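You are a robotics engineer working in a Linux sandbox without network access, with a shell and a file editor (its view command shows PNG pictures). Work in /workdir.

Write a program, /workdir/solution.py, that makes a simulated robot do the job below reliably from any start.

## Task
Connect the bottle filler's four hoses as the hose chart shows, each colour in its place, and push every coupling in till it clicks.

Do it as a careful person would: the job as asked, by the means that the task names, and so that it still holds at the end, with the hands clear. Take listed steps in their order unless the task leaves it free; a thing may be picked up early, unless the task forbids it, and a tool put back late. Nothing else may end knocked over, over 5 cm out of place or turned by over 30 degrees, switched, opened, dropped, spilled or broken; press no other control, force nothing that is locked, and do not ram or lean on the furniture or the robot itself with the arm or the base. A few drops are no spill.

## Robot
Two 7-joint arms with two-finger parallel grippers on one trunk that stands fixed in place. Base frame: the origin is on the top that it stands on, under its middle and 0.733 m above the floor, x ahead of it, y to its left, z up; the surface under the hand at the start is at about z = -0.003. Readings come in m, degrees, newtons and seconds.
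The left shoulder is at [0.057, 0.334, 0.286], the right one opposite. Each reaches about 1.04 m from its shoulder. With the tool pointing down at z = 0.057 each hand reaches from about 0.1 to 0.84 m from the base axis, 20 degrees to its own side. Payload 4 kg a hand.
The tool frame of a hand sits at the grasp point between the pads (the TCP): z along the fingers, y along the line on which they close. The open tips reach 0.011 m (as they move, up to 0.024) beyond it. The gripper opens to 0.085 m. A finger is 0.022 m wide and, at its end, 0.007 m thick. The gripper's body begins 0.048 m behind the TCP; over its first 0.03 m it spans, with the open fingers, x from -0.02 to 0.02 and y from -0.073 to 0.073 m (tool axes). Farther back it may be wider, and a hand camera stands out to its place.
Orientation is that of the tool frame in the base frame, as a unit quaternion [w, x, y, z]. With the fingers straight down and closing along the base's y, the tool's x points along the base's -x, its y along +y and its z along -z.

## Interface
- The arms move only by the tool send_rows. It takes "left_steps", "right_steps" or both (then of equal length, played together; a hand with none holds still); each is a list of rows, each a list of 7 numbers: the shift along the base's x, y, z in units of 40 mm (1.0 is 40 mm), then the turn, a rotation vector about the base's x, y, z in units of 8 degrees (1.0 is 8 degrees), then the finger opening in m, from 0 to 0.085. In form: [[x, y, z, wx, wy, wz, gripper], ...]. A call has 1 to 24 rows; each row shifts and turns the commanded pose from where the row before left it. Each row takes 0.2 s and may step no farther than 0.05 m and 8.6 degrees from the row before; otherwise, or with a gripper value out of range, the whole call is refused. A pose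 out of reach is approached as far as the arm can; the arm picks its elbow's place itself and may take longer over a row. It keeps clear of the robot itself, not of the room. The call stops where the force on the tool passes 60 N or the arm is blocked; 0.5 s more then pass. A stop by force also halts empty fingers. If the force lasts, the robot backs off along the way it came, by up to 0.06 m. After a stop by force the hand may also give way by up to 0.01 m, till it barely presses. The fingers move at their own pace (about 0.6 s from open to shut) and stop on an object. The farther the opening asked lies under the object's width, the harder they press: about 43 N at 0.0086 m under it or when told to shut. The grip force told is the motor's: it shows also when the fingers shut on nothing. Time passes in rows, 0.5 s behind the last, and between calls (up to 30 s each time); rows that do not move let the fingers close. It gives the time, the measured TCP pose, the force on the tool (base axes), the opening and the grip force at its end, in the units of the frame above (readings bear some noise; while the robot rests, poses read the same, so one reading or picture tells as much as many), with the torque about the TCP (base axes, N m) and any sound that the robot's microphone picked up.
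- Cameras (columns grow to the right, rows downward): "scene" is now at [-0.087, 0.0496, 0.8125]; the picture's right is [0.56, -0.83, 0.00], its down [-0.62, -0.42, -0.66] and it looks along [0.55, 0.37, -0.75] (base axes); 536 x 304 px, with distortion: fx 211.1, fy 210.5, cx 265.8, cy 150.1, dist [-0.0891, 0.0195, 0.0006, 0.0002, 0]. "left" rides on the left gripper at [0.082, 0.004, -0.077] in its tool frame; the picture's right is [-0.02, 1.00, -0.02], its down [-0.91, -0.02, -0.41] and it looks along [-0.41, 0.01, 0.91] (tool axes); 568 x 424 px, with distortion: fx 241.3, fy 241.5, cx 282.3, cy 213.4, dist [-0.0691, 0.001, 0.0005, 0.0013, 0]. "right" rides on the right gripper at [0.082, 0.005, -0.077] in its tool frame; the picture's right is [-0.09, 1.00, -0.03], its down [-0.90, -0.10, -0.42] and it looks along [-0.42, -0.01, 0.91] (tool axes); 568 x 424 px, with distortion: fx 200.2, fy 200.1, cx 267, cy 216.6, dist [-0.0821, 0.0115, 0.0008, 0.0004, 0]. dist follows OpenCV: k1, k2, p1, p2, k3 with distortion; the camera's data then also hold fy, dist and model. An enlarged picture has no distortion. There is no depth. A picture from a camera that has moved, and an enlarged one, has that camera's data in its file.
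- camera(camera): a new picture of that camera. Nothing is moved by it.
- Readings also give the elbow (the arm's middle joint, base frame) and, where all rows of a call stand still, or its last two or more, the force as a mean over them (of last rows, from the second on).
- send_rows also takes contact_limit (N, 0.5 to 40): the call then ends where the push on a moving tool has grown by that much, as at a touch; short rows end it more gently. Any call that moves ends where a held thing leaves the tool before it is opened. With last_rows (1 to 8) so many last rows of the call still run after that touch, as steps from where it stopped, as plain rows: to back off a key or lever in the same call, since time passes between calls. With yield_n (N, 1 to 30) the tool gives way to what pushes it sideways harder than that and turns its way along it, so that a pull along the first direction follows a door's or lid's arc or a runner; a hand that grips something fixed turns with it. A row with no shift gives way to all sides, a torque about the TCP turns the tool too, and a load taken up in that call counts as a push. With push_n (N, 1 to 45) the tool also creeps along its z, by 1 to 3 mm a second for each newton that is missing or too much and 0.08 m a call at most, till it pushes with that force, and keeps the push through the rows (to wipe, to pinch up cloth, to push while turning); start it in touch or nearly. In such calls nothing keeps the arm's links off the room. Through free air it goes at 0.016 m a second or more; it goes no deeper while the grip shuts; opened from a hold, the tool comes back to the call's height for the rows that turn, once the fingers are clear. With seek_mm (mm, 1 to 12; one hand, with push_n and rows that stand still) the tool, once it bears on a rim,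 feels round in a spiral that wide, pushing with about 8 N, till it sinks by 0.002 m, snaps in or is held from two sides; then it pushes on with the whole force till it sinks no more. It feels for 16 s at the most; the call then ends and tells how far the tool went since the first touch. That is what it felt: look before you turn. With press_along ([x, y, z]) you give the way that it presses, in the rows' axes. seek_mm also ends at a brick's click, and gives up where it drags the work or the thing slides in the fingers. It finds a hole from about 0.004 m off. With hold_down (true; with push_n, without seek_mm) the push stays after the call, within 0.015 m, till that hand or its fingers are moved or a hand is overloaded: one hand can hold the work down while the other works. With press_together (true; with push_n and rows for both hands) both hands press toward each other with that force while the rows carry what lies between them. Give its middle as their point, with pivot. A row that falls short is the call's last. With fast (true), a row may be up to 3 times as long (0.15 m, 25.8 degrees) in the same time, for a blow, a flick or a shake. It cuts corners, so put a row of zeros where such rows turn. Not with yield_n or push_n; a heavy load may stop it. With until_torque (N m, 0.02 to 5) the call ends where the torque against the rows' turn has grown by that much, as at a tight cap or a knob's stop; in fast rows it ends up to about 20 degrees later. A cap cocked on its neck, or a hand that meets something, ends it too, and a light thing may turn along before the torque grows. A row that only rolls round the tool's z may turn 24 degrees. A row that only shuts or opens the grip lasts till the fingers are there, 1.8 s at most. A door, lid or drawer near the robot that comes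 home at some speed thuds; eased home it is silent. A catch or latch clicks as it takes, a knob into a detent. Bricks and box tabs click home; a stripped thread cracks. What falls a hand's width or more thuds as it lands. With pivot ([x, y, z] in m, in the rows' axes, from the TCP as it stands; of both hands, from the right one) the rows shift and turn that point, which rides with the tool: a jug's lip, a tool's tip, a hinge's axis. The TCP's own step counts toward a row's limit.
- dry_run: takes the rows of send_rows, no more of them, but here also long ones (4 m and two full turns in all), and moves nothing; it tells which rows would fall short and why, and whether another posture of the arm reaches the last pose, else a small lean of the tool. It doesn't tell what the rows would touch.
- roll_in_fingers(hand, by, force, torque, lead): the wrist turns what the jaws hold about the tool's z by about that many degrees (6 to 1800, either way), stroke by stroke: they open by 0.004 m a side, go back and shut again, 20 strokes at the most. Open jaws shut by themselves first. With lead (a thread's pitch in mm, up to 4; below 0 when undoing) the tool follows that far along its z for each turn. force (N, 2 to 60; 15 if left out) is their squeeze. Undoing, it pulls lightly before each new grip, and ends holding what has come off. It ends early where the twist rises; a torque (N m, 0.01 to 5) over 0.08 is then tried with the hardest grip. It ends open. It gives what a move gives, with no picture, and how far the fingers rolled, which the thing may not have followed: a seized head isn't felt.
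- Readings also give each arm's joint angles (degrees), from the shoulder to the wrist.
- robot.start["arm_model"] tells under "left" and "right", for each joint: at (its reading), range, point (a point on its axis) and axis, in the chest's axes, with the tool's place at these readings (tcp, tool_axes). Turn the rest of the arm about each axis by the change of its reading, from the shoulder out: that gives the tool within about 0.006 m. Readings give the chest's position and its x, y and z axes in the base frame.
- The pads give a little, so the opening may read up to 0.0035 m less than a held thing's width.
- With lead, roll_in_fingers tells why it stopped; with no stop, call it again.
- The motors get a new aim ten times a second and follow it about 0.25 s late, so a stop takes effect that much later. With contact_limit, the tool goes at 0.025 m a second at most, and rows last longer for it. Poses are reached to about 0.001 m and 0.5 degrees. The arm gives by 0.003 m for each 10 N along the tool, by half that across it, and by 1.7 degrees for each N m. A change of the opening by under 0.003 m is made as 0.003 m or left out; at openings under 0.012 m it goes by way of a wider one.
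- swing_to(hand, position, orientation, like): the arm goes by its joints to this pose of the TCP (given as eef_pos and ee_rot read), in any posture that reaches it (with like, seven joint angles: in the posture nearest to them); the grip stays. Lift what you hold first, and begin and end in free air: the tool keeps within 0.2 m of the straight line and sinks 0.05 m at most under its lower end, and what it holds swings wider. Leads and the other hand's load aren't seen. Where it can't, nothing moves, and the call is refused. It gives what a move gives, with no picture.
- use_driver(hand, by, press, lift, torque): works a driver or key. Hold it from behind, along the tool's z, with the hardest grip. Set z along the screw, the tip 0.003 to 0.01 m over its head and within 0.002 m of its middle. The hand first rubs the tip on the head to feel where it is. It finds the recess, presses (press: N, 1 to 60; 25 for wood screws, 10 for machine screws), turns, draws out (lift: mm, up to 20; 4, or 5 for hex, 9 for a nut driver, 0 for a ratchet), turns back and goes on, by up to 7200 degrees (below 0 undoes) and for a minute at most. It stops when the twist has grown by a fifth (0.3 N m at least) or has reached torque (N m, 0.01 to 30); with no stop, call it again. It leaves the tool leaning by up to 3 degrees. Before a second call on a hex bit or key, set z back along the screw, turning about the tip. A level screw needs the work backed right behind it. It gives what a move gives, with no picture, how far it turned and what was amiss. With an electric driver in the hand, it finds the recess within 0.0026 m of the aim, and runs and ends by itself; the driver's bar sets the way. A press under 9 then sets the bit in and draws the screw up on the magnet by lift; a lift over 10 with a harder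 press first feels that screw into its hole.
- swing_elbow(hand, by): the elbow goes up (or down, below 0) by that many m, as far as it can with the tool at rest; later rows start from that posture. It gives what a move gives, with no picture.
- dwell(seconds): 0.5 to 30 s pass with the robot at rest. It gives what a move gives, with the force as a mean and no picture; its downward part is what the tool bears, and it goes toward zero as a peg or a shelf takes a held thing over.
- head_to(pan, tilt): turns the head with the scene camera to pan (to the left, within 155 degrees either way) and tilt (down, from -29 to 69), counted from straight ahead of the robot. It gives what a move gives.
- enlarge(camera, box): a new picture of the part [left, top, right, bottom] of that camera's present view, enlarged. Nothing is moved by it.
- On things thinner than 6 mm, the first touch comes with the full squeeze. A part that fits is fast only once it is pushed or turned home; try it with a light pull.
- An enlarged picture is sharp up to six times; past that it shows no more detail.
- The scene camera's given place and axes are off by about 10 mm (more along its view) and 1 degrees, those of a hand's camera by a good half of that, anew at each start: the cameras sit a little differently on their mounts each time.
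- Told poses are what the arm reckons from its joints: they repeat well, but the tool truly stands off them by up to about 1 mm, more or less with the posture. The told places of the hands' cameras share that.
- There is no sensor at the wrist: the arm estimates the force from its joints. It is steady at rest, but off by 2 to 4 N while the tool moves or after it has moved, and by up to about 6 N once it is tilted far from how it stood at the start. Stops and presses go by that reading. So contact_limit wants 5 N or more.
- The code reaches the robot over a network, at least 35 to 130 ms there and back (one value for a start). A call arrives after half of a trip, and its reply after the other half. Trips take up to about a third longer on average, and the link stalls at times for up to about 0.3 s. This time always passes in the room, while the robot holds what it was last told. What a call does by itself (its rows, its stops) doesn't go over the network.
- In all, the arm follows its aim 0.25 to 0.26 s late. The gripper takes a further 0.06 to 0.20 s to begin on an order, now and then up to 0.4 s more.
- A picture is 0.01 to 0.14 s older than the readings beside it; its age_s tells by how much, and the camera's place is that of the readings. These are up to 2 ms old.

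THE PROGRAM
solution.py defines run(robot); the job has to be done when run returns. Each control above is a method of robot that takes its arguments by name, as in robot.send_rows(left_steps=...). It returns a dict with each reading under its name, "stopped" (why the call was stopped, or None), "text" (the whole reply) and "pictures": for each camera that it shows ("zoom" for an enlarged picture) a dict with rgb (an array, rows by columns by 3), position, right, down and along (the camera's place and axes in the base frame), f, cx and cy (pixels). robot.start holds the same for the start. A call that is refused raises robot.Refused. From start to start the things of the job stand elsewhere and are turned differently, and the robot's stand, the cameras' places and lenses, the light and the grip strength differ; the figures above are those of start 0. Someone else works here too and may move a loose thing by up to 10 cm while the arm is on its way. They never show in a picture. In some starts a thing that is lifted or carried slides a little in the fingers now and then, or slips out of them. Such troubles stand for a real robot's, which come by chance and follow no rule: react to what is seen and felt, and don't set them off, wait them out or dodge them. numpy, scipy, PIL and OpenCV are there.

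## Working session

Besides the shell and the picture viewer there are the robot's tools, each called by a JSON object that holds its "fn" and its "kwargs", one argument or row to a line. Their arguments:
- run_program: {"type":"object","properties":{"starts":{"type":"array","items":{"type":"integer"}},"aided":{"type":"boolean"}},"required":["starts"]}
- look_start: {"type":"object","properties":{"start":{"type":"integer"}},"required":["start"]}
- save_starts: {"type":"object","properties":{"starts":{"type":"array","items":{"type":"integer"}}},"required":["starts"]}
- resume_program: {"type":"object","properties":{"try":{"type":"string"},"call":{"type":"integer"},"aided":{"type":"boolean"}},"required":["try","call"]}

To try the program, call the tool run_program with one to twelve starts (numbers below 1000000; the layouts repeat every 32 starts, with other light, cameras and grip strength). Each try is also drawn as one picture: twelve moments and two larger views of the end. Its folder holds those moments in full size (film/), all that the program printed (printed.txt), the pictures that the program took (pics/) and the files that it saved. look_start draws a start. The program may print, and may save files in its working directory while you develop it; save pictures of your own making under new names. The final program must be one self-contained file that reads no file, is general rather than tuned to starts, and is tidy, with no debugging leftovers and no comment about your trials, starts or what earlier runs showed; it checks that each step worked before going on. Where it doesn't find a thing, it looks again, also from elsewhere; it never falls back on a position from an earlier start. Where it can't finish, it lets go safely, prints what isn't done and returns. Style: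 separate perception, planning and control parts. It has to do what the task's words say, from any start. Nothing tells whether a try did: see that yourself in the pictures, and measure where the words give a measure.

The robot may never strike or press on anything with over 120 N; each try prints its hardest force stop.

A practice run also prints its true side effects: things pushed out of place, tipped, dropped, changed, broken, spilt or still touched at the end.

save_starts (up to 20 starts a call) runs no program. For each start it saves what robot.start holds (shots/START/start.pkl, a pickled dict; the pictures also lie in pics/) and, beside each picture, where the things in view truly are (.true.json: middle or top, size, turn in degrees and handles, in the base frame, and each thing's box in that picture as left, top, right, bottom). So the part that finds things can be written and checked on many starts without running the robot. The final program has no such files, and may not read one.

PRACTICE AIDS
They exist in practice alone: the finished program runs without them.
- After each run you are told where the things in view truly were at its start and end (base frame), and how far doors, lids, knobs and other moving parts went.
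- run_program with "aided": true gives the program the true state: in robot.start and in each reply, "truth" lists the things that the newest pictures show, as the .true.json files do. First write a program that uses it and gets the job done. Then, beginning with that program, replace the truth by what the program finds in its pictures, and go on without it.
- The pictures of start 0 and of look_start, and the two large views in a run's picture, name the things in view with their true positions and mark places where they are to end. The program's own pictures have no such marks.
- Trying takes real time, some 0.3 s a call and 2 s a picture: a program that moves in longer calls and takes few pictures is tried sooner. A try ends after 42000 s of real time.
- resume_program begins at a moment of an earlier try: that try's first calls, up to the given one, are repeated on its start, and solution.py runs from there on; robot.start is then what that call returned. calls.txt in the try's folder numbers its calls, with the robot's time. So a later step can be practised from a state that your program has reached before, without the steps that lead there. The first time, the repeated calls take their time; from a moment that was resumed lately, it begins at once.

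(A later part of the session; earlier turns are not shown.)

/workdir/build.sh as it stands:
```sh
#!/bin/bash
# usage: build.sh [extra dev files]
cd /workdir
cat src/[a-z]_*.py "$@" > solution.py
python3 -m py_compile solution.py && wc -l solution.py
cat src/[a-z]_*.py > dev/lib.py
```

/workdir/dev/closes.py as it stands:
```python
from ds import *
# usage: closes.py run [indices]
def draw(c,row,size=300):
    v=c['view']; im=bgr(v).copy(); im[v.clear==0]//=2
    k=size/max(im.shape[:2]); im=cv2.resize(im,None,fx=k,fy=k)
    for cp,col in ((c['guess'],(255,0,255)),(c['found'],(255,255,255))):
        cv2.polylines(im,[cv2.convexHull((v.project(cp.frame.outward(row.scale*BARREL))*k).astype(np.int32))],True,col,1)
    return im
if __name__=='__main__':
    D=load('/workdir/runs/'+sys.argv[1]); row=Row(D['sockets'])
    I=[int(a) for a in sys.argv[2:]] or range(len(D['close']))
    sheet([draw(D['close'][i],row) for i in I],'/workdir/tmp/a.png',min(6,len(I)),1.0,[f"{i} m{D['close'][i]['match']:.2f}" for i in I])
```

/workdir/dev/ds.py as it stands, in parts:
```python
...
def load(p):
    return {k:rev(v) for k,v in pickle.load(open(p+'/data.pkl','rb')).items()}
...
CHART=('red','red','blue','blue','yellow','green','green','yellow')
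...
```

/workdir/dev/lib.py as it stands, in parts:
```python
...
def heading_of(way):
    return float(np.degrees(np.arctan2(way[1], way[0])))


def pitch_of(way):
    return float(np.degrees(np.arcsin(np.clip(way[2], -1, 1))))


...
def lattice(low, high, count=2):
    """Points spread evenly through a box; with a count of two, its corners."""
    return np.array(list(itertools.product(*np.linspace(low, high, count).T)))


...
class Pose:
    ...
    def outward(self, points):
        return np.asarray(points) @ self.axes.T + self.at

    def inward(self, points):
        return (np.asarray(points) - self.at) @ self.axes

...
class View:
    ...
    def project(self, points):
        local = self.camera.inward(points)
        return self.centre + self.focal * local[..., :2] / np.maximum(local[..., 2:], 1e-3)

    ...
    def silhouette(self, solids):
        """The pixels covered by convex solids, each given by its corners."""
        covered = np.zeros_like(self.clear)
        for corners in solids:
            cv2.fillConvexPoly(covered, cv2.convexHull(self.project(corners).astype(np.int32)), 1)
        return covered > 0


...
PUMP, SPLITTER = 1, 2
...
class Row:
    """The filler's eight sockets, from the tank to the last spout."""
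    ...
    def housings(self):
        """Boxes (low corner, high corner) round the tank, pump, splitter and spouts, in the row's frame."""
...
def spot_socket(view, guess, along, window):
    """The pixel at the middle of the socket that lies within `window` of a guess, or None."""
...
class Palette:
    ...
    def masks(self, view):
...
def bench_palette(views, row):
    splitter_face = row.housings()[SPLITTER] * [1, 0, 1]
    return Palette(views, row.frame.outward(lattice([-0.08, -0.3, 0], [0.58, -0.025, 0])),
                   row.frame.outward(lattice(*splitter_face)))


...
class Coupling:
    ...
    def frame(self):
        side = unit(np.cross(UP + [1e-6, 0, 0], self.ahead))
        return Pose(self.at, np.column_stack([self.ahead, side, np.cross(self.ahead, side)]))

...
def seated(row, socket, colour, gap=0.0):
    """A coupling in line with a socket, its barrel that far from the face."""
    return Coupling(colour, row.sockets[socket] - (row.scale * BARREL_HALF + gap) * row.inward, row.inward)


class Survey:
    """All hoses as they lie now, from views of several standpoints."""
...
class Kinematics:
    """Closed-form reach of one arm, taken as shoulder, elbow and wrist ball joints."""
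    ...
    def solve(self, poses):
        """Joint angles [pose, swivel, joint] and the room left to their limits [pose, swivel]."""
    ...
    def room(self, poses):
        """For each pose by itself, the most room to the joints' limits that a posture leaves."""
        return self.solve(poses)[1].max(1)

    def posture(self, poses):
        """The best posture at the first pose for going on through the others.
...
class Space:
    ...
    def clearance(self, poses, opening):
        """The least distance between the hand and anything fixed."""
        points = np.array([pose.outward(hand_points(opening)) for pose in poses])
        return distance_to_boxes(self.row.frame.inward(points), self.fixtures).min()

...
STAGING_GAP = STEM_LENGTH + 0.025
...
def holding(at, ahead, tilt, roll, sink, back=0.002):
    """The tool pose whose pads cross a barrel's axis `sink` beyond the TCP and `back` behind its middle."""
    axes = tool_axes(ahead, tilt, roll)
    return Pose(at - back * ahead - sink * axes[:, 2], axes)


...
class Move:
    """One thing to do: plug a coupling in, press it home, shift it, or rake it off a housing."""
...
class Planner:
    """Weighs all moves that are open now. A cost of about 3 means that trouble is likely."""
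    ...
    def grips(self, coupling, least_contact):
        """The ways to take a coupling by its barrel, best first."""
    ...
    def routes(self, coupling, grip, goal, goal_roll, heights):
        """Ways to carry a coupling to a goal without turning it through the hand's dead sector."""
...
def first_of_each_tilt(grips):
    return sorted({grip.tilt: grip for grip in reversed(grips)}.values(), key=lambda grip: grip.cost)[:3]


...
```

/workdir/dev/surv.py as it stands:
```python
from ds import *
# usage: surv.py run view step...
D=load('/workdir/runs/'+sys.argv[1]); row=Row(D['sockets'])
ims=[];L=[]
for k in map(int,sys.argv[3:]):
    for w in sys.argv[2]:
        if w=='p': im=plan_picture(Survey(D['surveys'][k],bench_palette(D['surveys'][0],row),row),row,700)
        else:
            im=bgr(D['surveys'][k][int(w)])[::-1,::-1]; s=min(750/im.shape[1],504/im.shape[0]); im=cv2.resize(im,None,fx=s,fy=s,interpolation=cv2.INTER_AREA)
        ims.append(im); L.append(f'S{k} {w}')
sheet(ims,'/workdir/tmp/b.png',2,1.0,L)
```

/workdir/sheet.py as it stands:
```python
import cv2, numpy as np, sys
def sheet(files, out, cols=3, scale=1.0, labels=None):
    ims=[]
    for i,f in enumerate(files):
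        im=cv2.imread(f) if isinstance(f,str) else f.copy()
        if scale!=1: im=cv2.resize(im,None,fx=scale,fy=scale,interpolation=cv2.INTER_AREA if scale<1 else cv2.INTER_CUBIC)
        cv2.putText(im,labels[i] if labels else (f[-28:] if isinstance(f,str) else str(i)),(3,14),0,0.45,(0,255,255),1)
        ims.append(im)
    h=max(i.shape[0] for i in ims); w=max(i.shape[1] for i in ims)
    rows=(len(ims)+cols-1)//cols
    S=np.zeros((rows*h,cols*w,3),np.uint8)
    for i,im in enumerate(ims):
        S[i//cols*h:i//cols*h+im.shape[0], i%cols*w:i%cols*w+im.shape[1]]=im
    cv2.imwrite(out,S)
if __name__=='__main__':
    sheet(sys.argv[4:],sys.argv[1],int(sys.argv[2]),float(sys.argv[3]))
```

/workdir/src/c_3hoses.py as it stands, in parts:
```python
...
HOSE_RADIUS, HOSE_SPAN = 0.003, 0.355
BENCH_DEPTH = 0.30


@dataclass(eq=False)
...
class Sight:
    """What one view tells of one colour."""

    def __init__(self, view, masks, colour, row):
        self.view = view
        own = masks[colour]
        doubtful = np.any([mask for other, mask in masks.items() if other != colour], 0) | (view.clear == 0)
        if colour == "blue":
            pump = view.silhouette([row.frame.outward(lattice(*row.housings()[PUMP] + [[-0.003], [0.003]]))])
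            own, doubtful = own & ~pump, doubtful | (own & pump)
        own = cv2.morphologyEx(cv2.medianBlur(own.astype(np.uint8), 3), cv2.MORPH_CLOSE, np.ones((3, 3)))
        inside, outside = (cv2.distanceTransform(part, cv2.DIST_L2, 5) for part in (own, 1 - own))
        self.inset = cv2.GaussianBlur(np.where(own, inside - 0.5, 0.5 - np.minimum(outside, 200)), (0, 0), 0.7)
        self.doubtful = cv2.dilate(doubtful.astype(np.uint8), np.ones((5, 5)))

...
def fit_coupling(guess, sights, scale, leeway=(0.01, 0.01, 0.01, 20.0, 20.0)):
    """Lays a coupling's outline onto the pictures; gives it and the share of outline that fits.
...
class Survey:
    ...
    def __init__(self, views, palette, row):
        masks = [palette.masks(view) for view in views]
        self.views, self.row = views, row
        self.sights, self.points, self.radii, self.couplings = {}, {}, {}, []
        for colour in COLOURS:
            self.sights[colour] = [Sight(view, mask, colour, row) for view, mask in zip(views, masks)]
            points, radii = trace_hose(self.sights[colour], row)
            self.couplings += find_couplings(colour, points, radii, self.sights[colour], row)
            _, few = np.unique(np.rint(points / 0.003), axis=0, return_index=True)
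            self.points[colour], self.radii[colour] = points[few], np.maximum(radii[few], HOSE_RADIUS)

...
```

View /workdir/tmp/a.png

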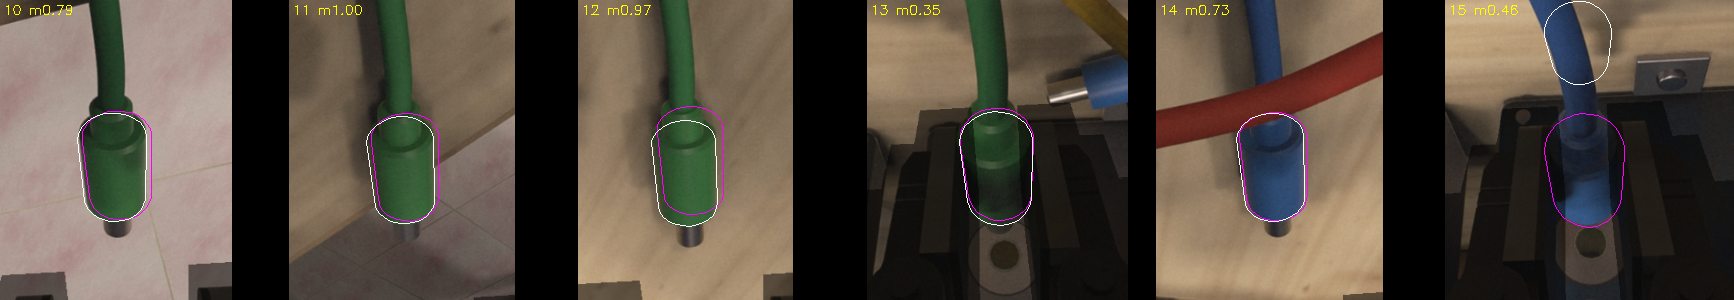

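View /workdir/tmp/b.png

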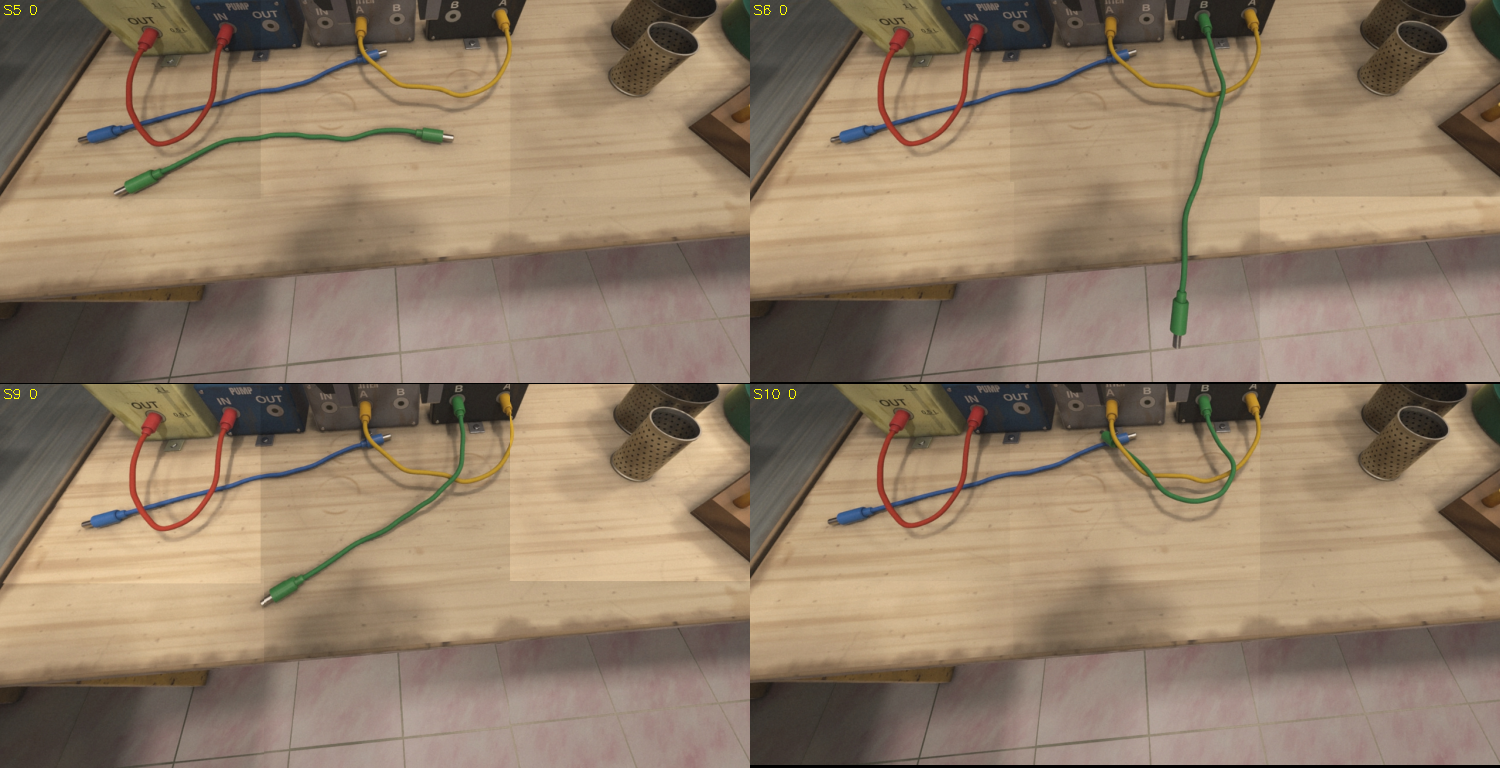

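```bash
cd /workdir && cat > tmp/t.py <<'E'
import sys; sys.path.insert(0,'/workdir/dev')
from ds import *
st=pickle.load(open('shots/0/start.pkl','rb'))
D=load('runs/016_start171'); row=Row(D['sockets']); pal=bench_palette(D['surveys'][0],row)
for k in (0,7,8,9,10):
    print(k,[v.rgb.shape[:2] for v in D['surveys'][k]])
    for v in D['surveys'][k]:
        px=[spot_socket(v,s,row.along,0.01) for s in row.sockets]
        print('  ',row.frame.inward(v.camera.at),v.camera.axes[:,2],{i:(p-v.project(s)).round(1).tolist() for i,(p,s) in enumerate(zip(px,row.sockets)) if p is not None and i in (2,3,5)})
S=Survey(D['surveys'][8],pal,row); s=D['states'][8]
P=Planner(Kinematics('right',st),row,CHART,S,s['filled'],s['clicked'],[])
for sock in range(8):
  for tilt in (17,25,32,42):
    print(sock,tilt,[int(P.kinematics.posture([holding(seated(row,sock,'',g).at,row.inward,tilt,r,0.02) for g in (0.02,-0.003)])[1]) for r in range(-42,25,6)], [int(1000*P.space.clearance([holding(seated(row,sock,'',0.004).at,row.inward,tilt,r,0.02)],0.025)) for r in range(-42,25,6)] if sock==5 else '',P.kinematics.posture([holding(seated(row,sock,'',0).at,row.inward,tilt,0,0.02)])[0].round())
c=[c for c in P.loose if c.colour=='green'][0]
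for g in first_of_each_tilt(P.grips(c,0.011)):
    for route,cost in P.routes(c,g,seated(row,5,'green',STAGING_GAP),0,(row.height,)):
        m=Move('plug',c,g,route,0)
        print(g.tilt,P.kinematics.posture(m.poses),P.kinematics.room(m.poses).round())
J,R=P.kinematics.solve(m.poses); print(J[:,9].round())
E
python3 tmp/t.py; sed -n '395,420p' runs/016_start171/calls.txt
```

```text
0 [(654, 1286), (626, 1197), (629, 1295)]
   [ 0.3303 -0.3347  0.359 ] [-0.0248  0.5863 -0.8097] {2: [-1.2, -0.0], 3: [-1.3, -0.1], 5: [-1.4, -0.2]}
   [ 0.2198 -0.0999  0.3497] [ 0.1976  0.1598 -0.9672] {2: [-0.6, -0.3], 3: [-1.0, -0.1], 5: [-1.3, -0.2]}
   [ 0.0601 -0.3098  0.3594] [ 0.1213  0.6046 -0.7872] {2: [-0.9, 0.9], 3: [-1.0, 0.8], 5: [-1.4, 0.7]}
7 [(656, 1283), (632, 1191), (632, 1283)]
   [ 0.3301 -0.3351  0.3594] [-0.0249  0.5826 -0.8123] {2: [-0.9, 0.0], 5: [-1.2, -0.2]}
   [ 0.2203 -0.1002  0.3497] [ 0.1978  0.1545 -0.968 ] {2: [-1.0, -0.6]}
   [ 0.0599 -0.3097  0.3601] [ 0.1193  0.5981 -0.7925] {3: [-1.1, 0.2], 5: [-1.5, 0.2]}
8 [(653, 1273), (625, 1194), (627, 1294)]
   [ 0.33   -0.3354  0.3598] [-0.017   0.5858 -0.8103] {2: [-1.1, -0.1], 5: [-1.3, -0.2]}
   [ 0.2202 -0.0997  0.3503] [ 0.1962  0.1628 -0.9669] {2: [-1.2, -0.3]}
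   [ 0.0603 -0.31    0.3588] [ 0.1163  0.6074 -0.7859] {2: [-0.6, 0.6], 3: [-0.5, 0.5], 5: [-0.9, 0.5]}
9 [(653, 1275), (628, 1196), (629, 1286)]
   [ 0.3296 -0.3355  0.3605] [-0.019   0.5866 -0.8096] {2: [-5.2, -2.9], 5: [-4.3, -1.2]}
   [ 0.2202 -0.1     0.3497] [ 0.1952  0.16   -0.9676] {2: [-0.7, -0.2]}
   [ 0.0607 -0.3097  0.3606] [ 0.1176  0.6006 -0.7909] {3: [-1.3, 0.4], 5: [-1.7, 0.4]}
10 [(651, 1282), (627, 1193), (627, 1282)]
   [ 0.3304 -0.3356  0.3594] [-0.0234  0.5897 -0.8073] {2: [-1.2, 0.0], 5: [-1.4, -0.2]}
   [ 0.2196 -0.1002  0.3497] [ 0.1993  0.1622 -0.9664] {2: [-0.9, -0.2]}
   [ 0.0601 -0.3097  0.3595] [ 0.1147  0.6041 -0.7886] {3: [-1.1, 0.3], 5: [-1.5, 0.3]}
0 17 [6, 7, 9, 12, 15, 19, 23, 27, 32, 32, 31, 30]  [  15.   50.  -60.  115. -117.  -36.  -15.]
0 25 [0, 1, 3, 6, 9, 13, 17, 21, 26, 30, 30, 29]  [   9.   51.  -60.  121. -104.  -25.  -24.]
0 32 [-5, -3, -1, 1, 4, 8, 12, 17, 21, 26, 28, 27]  [  5.  52. -59. 126. -82. -17. -40.]
0 42 [-9, -7, -5, -2, 0, 4, 8, 12, 16, 20, 24, 29]  [  1.  56. -55. 131. -23. -14. -91.]
1 17 [13, 16, 19, 23, 28, 32, 37, 43, 33, 32, 25, 26]  [  11.   54.  -56.   99. -130.  -41.   11.]
1 25 [8, 11, 14, 18, 23, 27, 32, 38, 30, 29, 29, 30]  [   6.   55.  -56.  105. -130.  -29.   13.]
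1 32 [5, 8, 11, 15, 19, 24, 29, 34, 37, 24, 26, 27]  [   2.   56.  -55.  109. -131.  -20.   17.]
1 42 [4, 6, 9, 13, 17, 21, 25, 30, 25, 27, 29, 31]  [  -4.   59.  -53.  113. -148.   -7.   40.]
2 17 [20, 23, 27, 31, 36, 42, 47, 38, 28, 29, 30, 24]  [  11.   57.  -53.   88. -137.  -45.   23.]
2 25 [16, 19, 23, 27, 32, 37, 43, 34, 33, 24, 26, 27]  [   6.   57.  -54.   94. -140.  -35.   28.]
2 32 [13, 16, 20, 24, 29, 34, 39, 27, 27, 28, 30, 31]  [   2.   58.  -53.   98. -146.  -26.   37.]
2 42 [13, 16, 19, 23, 27, 31, 36, 26, 28, 30, 32, 26]  [  -7.   65.  -58.  102. -147.  -18.   44.]
3 17 [30, 34, 39, 44, 49, 53, 41, 31, 31, 26, 28, 15]  [  13.   62.  -50.   72. -143.  -53.   36.]
3 25 [27, 30, 35, 40, 45, 51, 35, 25, 26, 28, 30, 25]  [   8.   62.  -50.   78. -149.  -43.   43.]
3 32 [25, 29, 33, 38, 43, 44, 27, 28, 29, 31, 25, 28]  [   1.   65.  -57.   82. -146.  -38.   44.]
3 42 [26, 29, 33, 37, 41, 39, 37, 26, 29, 31, 26, 28]  [  -7.   71.  -62.   86. -148.  -31.   51.]
4 17 [38, 42, 47, 53, 59, 46, 36, 28, 29, 20, -1, -35]  [  15.   66.  -48.   59. -147.  -59.   44.]
4 25 [35, 39, 44, 49, 55, 40, 29, 29, 31, 25, 16, -9]  [   8.   68.  -55.   65. -145.  -53.   46.]
4 32 [34, 38, 42, 48, 50, 31, 31, 32, 25, 28, 26, 12]  [   2.   71.  -62.   69. -143.  -48.   47.]
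4 42 [26, 32, 42, 47, 40, 38, 27, 30, 32, 27, 28, 24]  [  -5.   77.  -68.   74. -144.  -41.   53.]
5 17 [47, 52, 57, 62, 51, 40, 31, 25, 8, -27, -55, -83] [-2, 0, 0, 0, 0, 0, 0, 0, 0, 0, 0, 0] [  19.   71.  -46.   41. -150.  -68.   52.]
5 25 [44, 49, 54, 60, 45, 32, 32, 26, 20, 0, -34, -61] [-1, 2, 2, 4, 6, 6, 6, 6, 6, 6, 6, 6] [  12.   72.  -53.   49. -149.  -61.   54.]
5 32 [44, 48, 53, 56, 34, 33, 25, 27, 27, 13, -17, -42] [-2, 2, 2, 4, 7, 7, 7, 7, 7, 7, 7, 7] [   6.   74.  -60.   54. -147.  -56.   56.]
5 42 [39, 30, 53, 38, 37, 27, 30, 25, 28, 24, 11, -17] [-2, 0, 1, 4, 7, 7, 7, 7, 7, 7, 7, 7] [  -1.   79.  -66.   59. -149.  -50.   61.]
6 17 [59, 57, 50, 42, 31, 18, -13, -43, -73, -95, -125, -153]  [  28.   84.  -43.    2. -153.  -88.   66.]
6 25 [58, 59, 54, 42, 30, 25, 9, -26, -56, -84, -106, -133]  [  25.   85.  -43.    2. -160.  -85.   70.]
6 32 [57, 58, 45, 28, 29, 29, 16, -14, -42, -69, -90, -116]  [  23.   86.  -43.    2. -168.  -83.   74.]
6 42 [51, 36, 38, 27, 32, 26, 21, 6, -25, -50, -74, -93]  [  12.   85.  -57.   22. -163.  -69.   76.]
7 17 [46, 38, 28, 15, -17, -47, -77, -100, -131, -161, -191, -220]  [  26.   84.  -43.    2. -153.  -88.   68.]
7 25 [48, 41, 33, 21, 2, -33, -63, -90, -115, -145, -173, -201]  [  24.   85.  -43.    2. -161.  -85.   72.]
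7 32 [49, 36, 34, 24, 8, -25, -53, -81, -103, -131, -158, -185]  [  21.   87.  -43.    2. -168.  -83.   75.]
7 42 [32, 34, 30, 23, 10, -19, -44, -69, -90, -114, -138, -162]  [  18.   89.  -43.    2. -178.  -81.   80.]
25 (array([   3.0334,   74.5117,  -90.894 ,   51.0998, -101.6484, -123.5317,  179.9631]), np.float64(-13.650152784220097)) [ 17.  14.  14.  14.   6.   9.  -6. -14.   3.  17.  29.  39.  39.]
25 (array([   3.0334,   74.5117,  -90.894 ,   51.0998, -101.6484, -123.5317,  179.9631]), np.float64(-6.531720038601307)) [17. 14. 14. 14. 13. 18. 25. 34. 40. 43. 42. 39. 39.]
32 (array([  14.2989,   65.2972,  -47.089 ,   39.9252, -131.0455, -115.0133, -165.8328]), np.float64(-90.0)) [ 10.  16.  16.  16.   5. -31. -44. -41. -25.  10.  29.  43.  43.]
32 (array([  14.2989,   65.2972,  -47.089 ,   39.9252, -131.0455, -115.0133, -165.8328]), np.float64(-90.0)) [10. 16. 16. 16.  1. -7. 14. 29. 38. 39. 42. 43. 43.]
17 (array([  -3.9283,   72.7504,  -93.1234,   62.0191, -105.3202, -115.8103,  174.9807]), np.float64(0.01934506003073011)) [16. 14. 12. 14. 13. 21. 24. 19. 19. 22. 27. 33. 33.]
17 (array([  -3.9283,   72.7504,  -93.1234,   62.0191, -105.3202, -115.8103,  174.9807]), np.float64(0.01934506003073011)) [16. 14. 12. 14. 22. 29. 33. 37. 40. 40. 37. 33. 33.]
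[[   2.   55.  -52.   62. -136.  -95. -172.]
 [   2.   62.  -50.   68. -133.  -85. -176.]
 [   2.   66.  -48.   69. -130.  -80. -178.]
 [   2.   63.  -50.   68. -132.  -84. -176.]
 [   5.   66.  -48.   56. -141.  -88.  159.]
 [   6.   68.  -47.   51. -147.  -86.  134.]
 [   6.   68.  -47.   52. -151.  -80.  111.]
 [   6.   67.  -47.   54. -152.  -74.   91.]
 [   8.   67.  -48.   55. -152.  -68.   74.]
 [   9.   67.  -47.   55. -150.  -65.   62.]
 [  12.   68.  -47.   52. -150.  -64.   55.]
 [  14.   69.  -47.   48. -150.  -65.   53.]
 [  14.   69.  -47.   48. -150.  -65.   53.]]
395 482.1 s send_rows
396 483.2 s send_rows
397 484.4 s send_rows
398 484.5 s dry_run
399 486.1 s send_rows
400 498.7 s swing_to
401 499.6 s send_rows
402 499.7 s enlarge
403 499.8 s enlarge
404 499.9 s enlarge
405 500.0 s enlarge
406 500.1 s enlarge
407 500.2 s enlarge
408 503.2 s swing_to
409 504.2 s send_rows
410 504.3 s enlarge
411 504.4 s enlarge
412 504.4 s enlarge
413 504.5 s enlarge
414 509.2 s swing_to
415 510.2 s send_rows
416 510.2 s enlarge
417 510.3 s enlarge
418 510.4 s enlarge
419 510.5 s enlarge
420 510.6 s enlarge
```

```bash
cd /workdir && python3 - <<'E'
import pickle,json,glob,numpy as np
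st=pickle.load(open('shots/0/start.pkl','rb'))
for s in ('left','right'): print(st['arm_model'][s]['range'])
fs=sorted(glob.glob('runs/016_start171/pics/*.json')); print(len(fs),fs[:3])
for f in fs:
    J=json.load(open(f))
    n=int(f.split('/')[-1].split('_')[0])
    if 402<=n<=407 or 199<=n<=206 and len(fs)<500 and 0: print(f,np.round(J['position'],4),np.round(J['along'],4),J.get('age_s'))
import os
print([ (os.path.basename(f)) for f in fs[200:225]])
E
grep swing runs/016_start171/calls.txt | wc -l; awk '{print $4}' runs/016_start171/calls.txt | sort | uniq -c
```

```text
[[-175.0, 175.0], [-126.0, 126.0], [-175.0, 175.0], [2.0, 145.0], [-175.0, 175.0], [-117.0, 117.0], [-175.0, 175.0]]
[[-175.0, 175.0], [-126.0, 126.0], [-175.0, 175.0], [2.0, 145.0], [-175.0, 175.0], [-117.0, 117.0], [-175.0, 175.0]]
355 ['runs/016_start171/pics/000_left.json', 'runs/016_start171/pics/000_right.json', 'runs/016_start171/pics/000_scene.json']
runs/016_start171/pics/403_zoom.json [ 0.6495 -0.1968  0.3594] [-0.0244  0.5897 -0.8073] 0.048
runs/016_start171/pics/404_zoom.json [ 0.6495 -0.1969  0.3594] [-0.0243  0.5897 -0.8073] 0.036
runs/016_start171/pics/405_zoom.json [ 0.6495 -0.1969  0.3594] [-0.0242  0.5897 -0.8073] 0.046
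runs/016_start171/pics/406_zoom.json [ 0.6495 -0.1969  0.3594] [-0.0243  0.5897 -0.8073] 0.036
runs/016_start171/pics/407_zoom.json [ 0.6495 -0.1969  0.3594] [-0.0243  0.5897 -0.8073] 0.037
['499_zoom.json', '502_zoom.json', '503_zoom.json', '504_zoom.json', '505_zoom.json', '506_zoom.json', '507_zoom.json', '522_zoom.json', '523_zoom.json', '524_zoom.json', '525_zoom.json', '526_zoom.json', '527_zoom.json', '530_zoom.json', '531_zoom.json', '532_zoom.json', '533_zoom.json', '536_zoom.json', '537_zoom.json', '538_zoom.json', '539_zoom.json', '540_zoom.json', '541_zoom.json', '546_zoom.json', '554_zoom.json']
90
     41 dry_run
     18 dwell
    352 enlarge
    283 send_rows
     90 swing_to
```

```bash
cd /workdir && python3 - <<'E'
import pickle,json,glob,numpy as np
calls=[l.split() for l in open('runs/016_start171/calls.txt')]
last=None
for f in sorted(glob.glob('runs/016_start171/pics/*zoom.json')):
    J=json.load(open(f)); n=int(f.split('/')[-1].split('_')[0])
    if np.linalg.norm(np.array(J['position'])-[0.6495,-0.1968,0.3594])<0.01 and 300<n<470: print(n,calls[n-1],np.round(J['position'],4),np.round(J['along'],4),np.round(J['right'],4),J.get('age_s'))
E
python3 dev/surv.py 016_start171 0 8 9; grep -n -e SWING -e TRAVEL -e CANNOT runs/016_*/log.txt
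```

```text
327 ['327', '390.7', 's', 'send_rows'] [ 0.6494 -0.197   0.3587] [-0.0312  0.5905 -0.8065] [-0.9995 -0.0284  0.0178] 0.035
328 ['328', '390.8', 's', 'enlarge'] [ 0.6494 -0.197   0.3587] [-0.0311  0.5905 -0.8065] [-0.9995 -0.0283  0.0178] 0.026
329 ['329', '390.9', 's', 'enlarge'] [ 0.6494 -0.197   0.3587] [-0.0311  0.5906 -0.8065] [-0.9995 -0.0283  0.0178] 0.036
330 ['330', '391.0', 's', 'enlarge'] [ 0.6494 -0.1971  0.3587] [-0.0311  0.5906 -0.8064] [-0.9995 -0.0283  0.0178] 0.05
331 ['331', '391.1', 's', 'enlarge'] [ 0.6494 -0.1971  0.3587] [-0.0311  0.5906 -0.8064] [-0.9995 -0.0283  0.0178] 0.05
332 ['332', '391.2', 's', 'enlarge'] [ 0.6494 -0.1971  0.3587] [-0.0311  0.5906 -0.8064] [-0.9995 -0.0283  0.0177] 0.05
364 ['364', '444.8', 's', 'send_rows'] [ 0.6496 -0.1964  0.359 ] [-0.0322  0.5865 -0.8093] [-0.9994 -0.032   0.0165] 0.037
365 ['365', '444.9', 's', 'enlarge'] [ 0.6496 -0.1964  0.359 ] [-0.0321  0.5865 -0.8093] [-0.9994 -0.032   0.0165] 0.027
366 ['366', '445.0', 's', 'enlarge'] [ 0.6495 -0.1964  0.359 ] [-0.0321  0.5865 -0.8093] [-0.9994 -0.032   0.0164] 0.028
367 ['367', '445.1', 's', 'enlarge'] [ 0.6495 -0.1964  0.3591] [-0.032   0.5866 -0.8093] [-0.9994 -0.032   0.0163] 0.051
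368 ['368', '445.2', 's', 'enlarge'] [ 0.6496 -0.1964  0.3591] [-0.032   0.5865 -0.8093] [-0.9994 -0.032   0.0163] 0.042
369 ['369', '445.3', 's', 'enlarge'] [ 0.6496 -0.1964  0.3591] [-0.0319  0.5865 -0.8093] [-0.9994 -0.032   0.0162] 0.042
403 ['403', '499.8', 's', 'enlarge'] [ 0.6495 -0.1968  0.3594] [-0.0244  0.5897 -0.8073] [-0.9995 -0.0311  0.0074] 0.048
404 ['404', '499.9', 's', 'enlarge'] [ 0.6495 -0.1969  0.3594] [-0.0243  0.5897 -0.8073] [-0.9995 -0.031   0.0073] 0.036
405 ['405', '500.0', 's', 'enlarge'] [ 0.6495 -0.1969  0.3594] [-0.0242  0.5897 -0.8073] [-0.9995 -0.0309  0.0073] 0.046
406 ['406', '500.1', 's', 'enlarge'] [ 0.6495 -0.1969  0.3594] [-0.0243  0.5897 -0.8073] [-0.9995 -0.0309  0.0074] 0.036
407 ['407', '500.2', 's', 'enlarge'] [ 0.6495 -0.1969  0.3594] [-0.0243  0.5897 -0.8073] [-0.9995 -0.0309  0.0074] 0.037
408 ['408', '503.2', 's', 'swing_to'] [ 0.6495 -0.1969  0.3594] [-0.0243  0.5897 -0.8073] [-0.9995 -0.0309  0.0074] 0.037
442 ['442', '548.8', 's', 'dry_run'] [ 0.6491 -0.1969  0.3601] [-0.0264  0.5905 -0.8066] [-0.9995 -0.031   0.0099] 0.046
443 ['443', '550.4', 's', 'send_rows'] [ 0.649  -0.1968  0.3601] [-0.0274  0.5906 -0.8065] [-0.9995 -0.0314  0.011 ] 0.036
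444 ['444', '551.9', 's', 'swing_to'] [ 0.6499 -0.1979  0.3599] [-0.034   0.5934 -0.8042] [-0.9994 -0.0297  0.0204] 0.047
445 ['445', '552.9', 's', 'send_rows'] [ 0.6499 -0.1977  0.3595] [-0.0354  0.5938 -0.8038] [-0.9993 -0.0305  0.0216] 0.037
446 ['446', '553.0', 's', 'enlarge'] [ 0.6495 -0.1966  0.359 ] [-0.034   0.5931 -0.8044] [-0.9994 -0.0312  0.0192] 0.027
447 ['447', '553.1', 's', 'enlarge'] [ 0.6497 -0.1967  0.3589] [-0.0324  0.5929 -0.8046] [-0.9994 -0.0306  0.0178] 0.051
```

```bash
cd /workdir && python3 - <<'E'
p='src/c_3hoses.py'; s=open(p).read()
s=s.replace('''    """What one view tells of one colour."""

    def __init__(self, view, masks, colour, row):''','''    """What one view tells of one colour; in front of solids of the same colour it tells nothing."""

    def __init__(self, view, masks, colour, alike=()):''')
s=s.replace('''        if colour == "blue":
            pump = view.silhouette([row.frame.outward(lattice(*row.housings()[PUMP] + [[-0.003], [0.003]]))])
            own, doubtful = own & ~pump, doubtful | (own & pump)
''','''        merged = own & view.silhouette(alike)
        own, doubtful = own & ~merged, doubtful | merged
''')
s=s.replace('''            self.sights[colour] = [Sight(view, mask, colour, row) for view, mask in zip(views, masks)]
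''','''            alike = [pump] if colour == PUMP_COLOUR else []
            self.sights[colour] = [Sight(view, mask, colour, alike) for view, mask in zip(views, masks)]
''')
s=s.replace('''        self.views, self.row = views, row
''','''        pump = row.frame.outward(lattice(*row.housings()[PUMP] + [[-0.003], [0.003]]))
        self.views, self.row = views, row
''')
s=s.replace('BENCH_DEPTH = 0.30\n','BENCH_DEPTH = 0.30\nPUMP_COLOUR = "blue"\n')
open(p,'w').write(s)
E
./build.sh dev/hooks.py; cat > tmp/t.py <<'E'
import sys; sys.path.insert(0,'/workdir/dev')
from ds import *
from closes import draw
ims=[]
for r in ('016_start0','016_start171'):
  D=load('runs/'+r); row=Row(D['sockets']); pal=bench_palette(D['surveys'][0],row)
  for i,c in enumerate(D['close']):
    if c['width']>0.019: continue
    v=c['view']; v.clear[:]=1; g=c['guess']; M=pal.masks(v)
    s=Sight(v,M,g.colour)
    f,m=fit_coupling(g,[s],row.scale,(0.002,0.001,0.002,5.0,2.0))
    print(r,i,g.colour,'%.2f'%m,'true-guess',(g.frame.inward(c['true'])*1000-[2,0,0]).round(1),'true-found',(f.frame.inward(c['true'])*1000-[2,0,0]).round(1),'dp %.1f dh %.1f'%(pitch_of(f.ahead)-pitch_of(g.ahead),heading_of(f.ahead)-heading_of(g.ahead)))
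    c['found']=f; v.rgb[np.abs(s.inset)<0.6]=[255,255,0]; ims.append(draw(c,row))
sheet(ims,'tmp/a.png',7)
E
python3 tmp/t.py
```

```text
1671 solution.py
016_start0 1 red 0.95 true-guess [ 0.2  0.2 -0.2] true-found [-7.   0.5  4.7] dp 9.4 dh 1.8
016_start0 3 blue 0.97 true-guess [ 0.4 -0.4 -1.2] true-found [-6.8  0.3  2.7] dp 5.4 dh 0.6
016_start0 5 red 0.84 true-guess [-0.4 -0.1 -0.1] true-found [-1.   0.1  1.1] dp 6.0 dh -0.3
016_start0 7 blue 0.82 true-guess [ 1.  -0.3  0.2] true-found [-9.9  0.5  6.7] dp 10.3 dh 0.4
016_start0 9 green 0.89 true-guess [ 1.2 -0.1 -1.2] true-found [-4.4  1.   2.3] dp 6.7 dh 0.6
016_start0 11 green 0.70 true-guess [ 1.4  0.2 -0. ] true-found [-11.    1.3  13.2] dp 27.0 dh 1.1
016_start171 1 red 0.72 true-guess [1.5 0.5 0. ] true-found [1.3 1.2 0.4] dp 2.4 dh -0.1
016_start171 3 red 0.66 true-guess [ 1.1 -0.3  0.4] true-found [0.9 0.7 0.6] dp 4.9 dh -0.2
016_start171 5 yellow 0.86 true-guess [ 2.  -0.4  0.1] true-found [-10.9   2.    4.3] dp 7.4 dh 1.1
016_start171 7 yellow 0.61 true-guess [-0.9  0.   0.5] true-found [-0.9  1.7  2.6] dp 7.7 dh -1.1
016_start171 9 green 0.76 true-guess [ 1.6 -0.   1. ] true-found [1.4 0.9 0.9] dp 0.2 dh -0.1
016_start171 13 green 0.68 true-guess [-1.6  1.   2.7] true-found [-1.6  1.9  2.7] dp 7.9 dh -0.4
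016_start171 15 blue 0.79 true-guess [ 2.2  0.  -0.4] true-found [-5.6  0.4 -1.9] dp -18.5 dh 0.2
016_start171 17 blue 0.78 true-guess [ 0.5  0.3 -0.6] true-found [0.1 0.9 0.7] dp 0.4 dh -0.1
```

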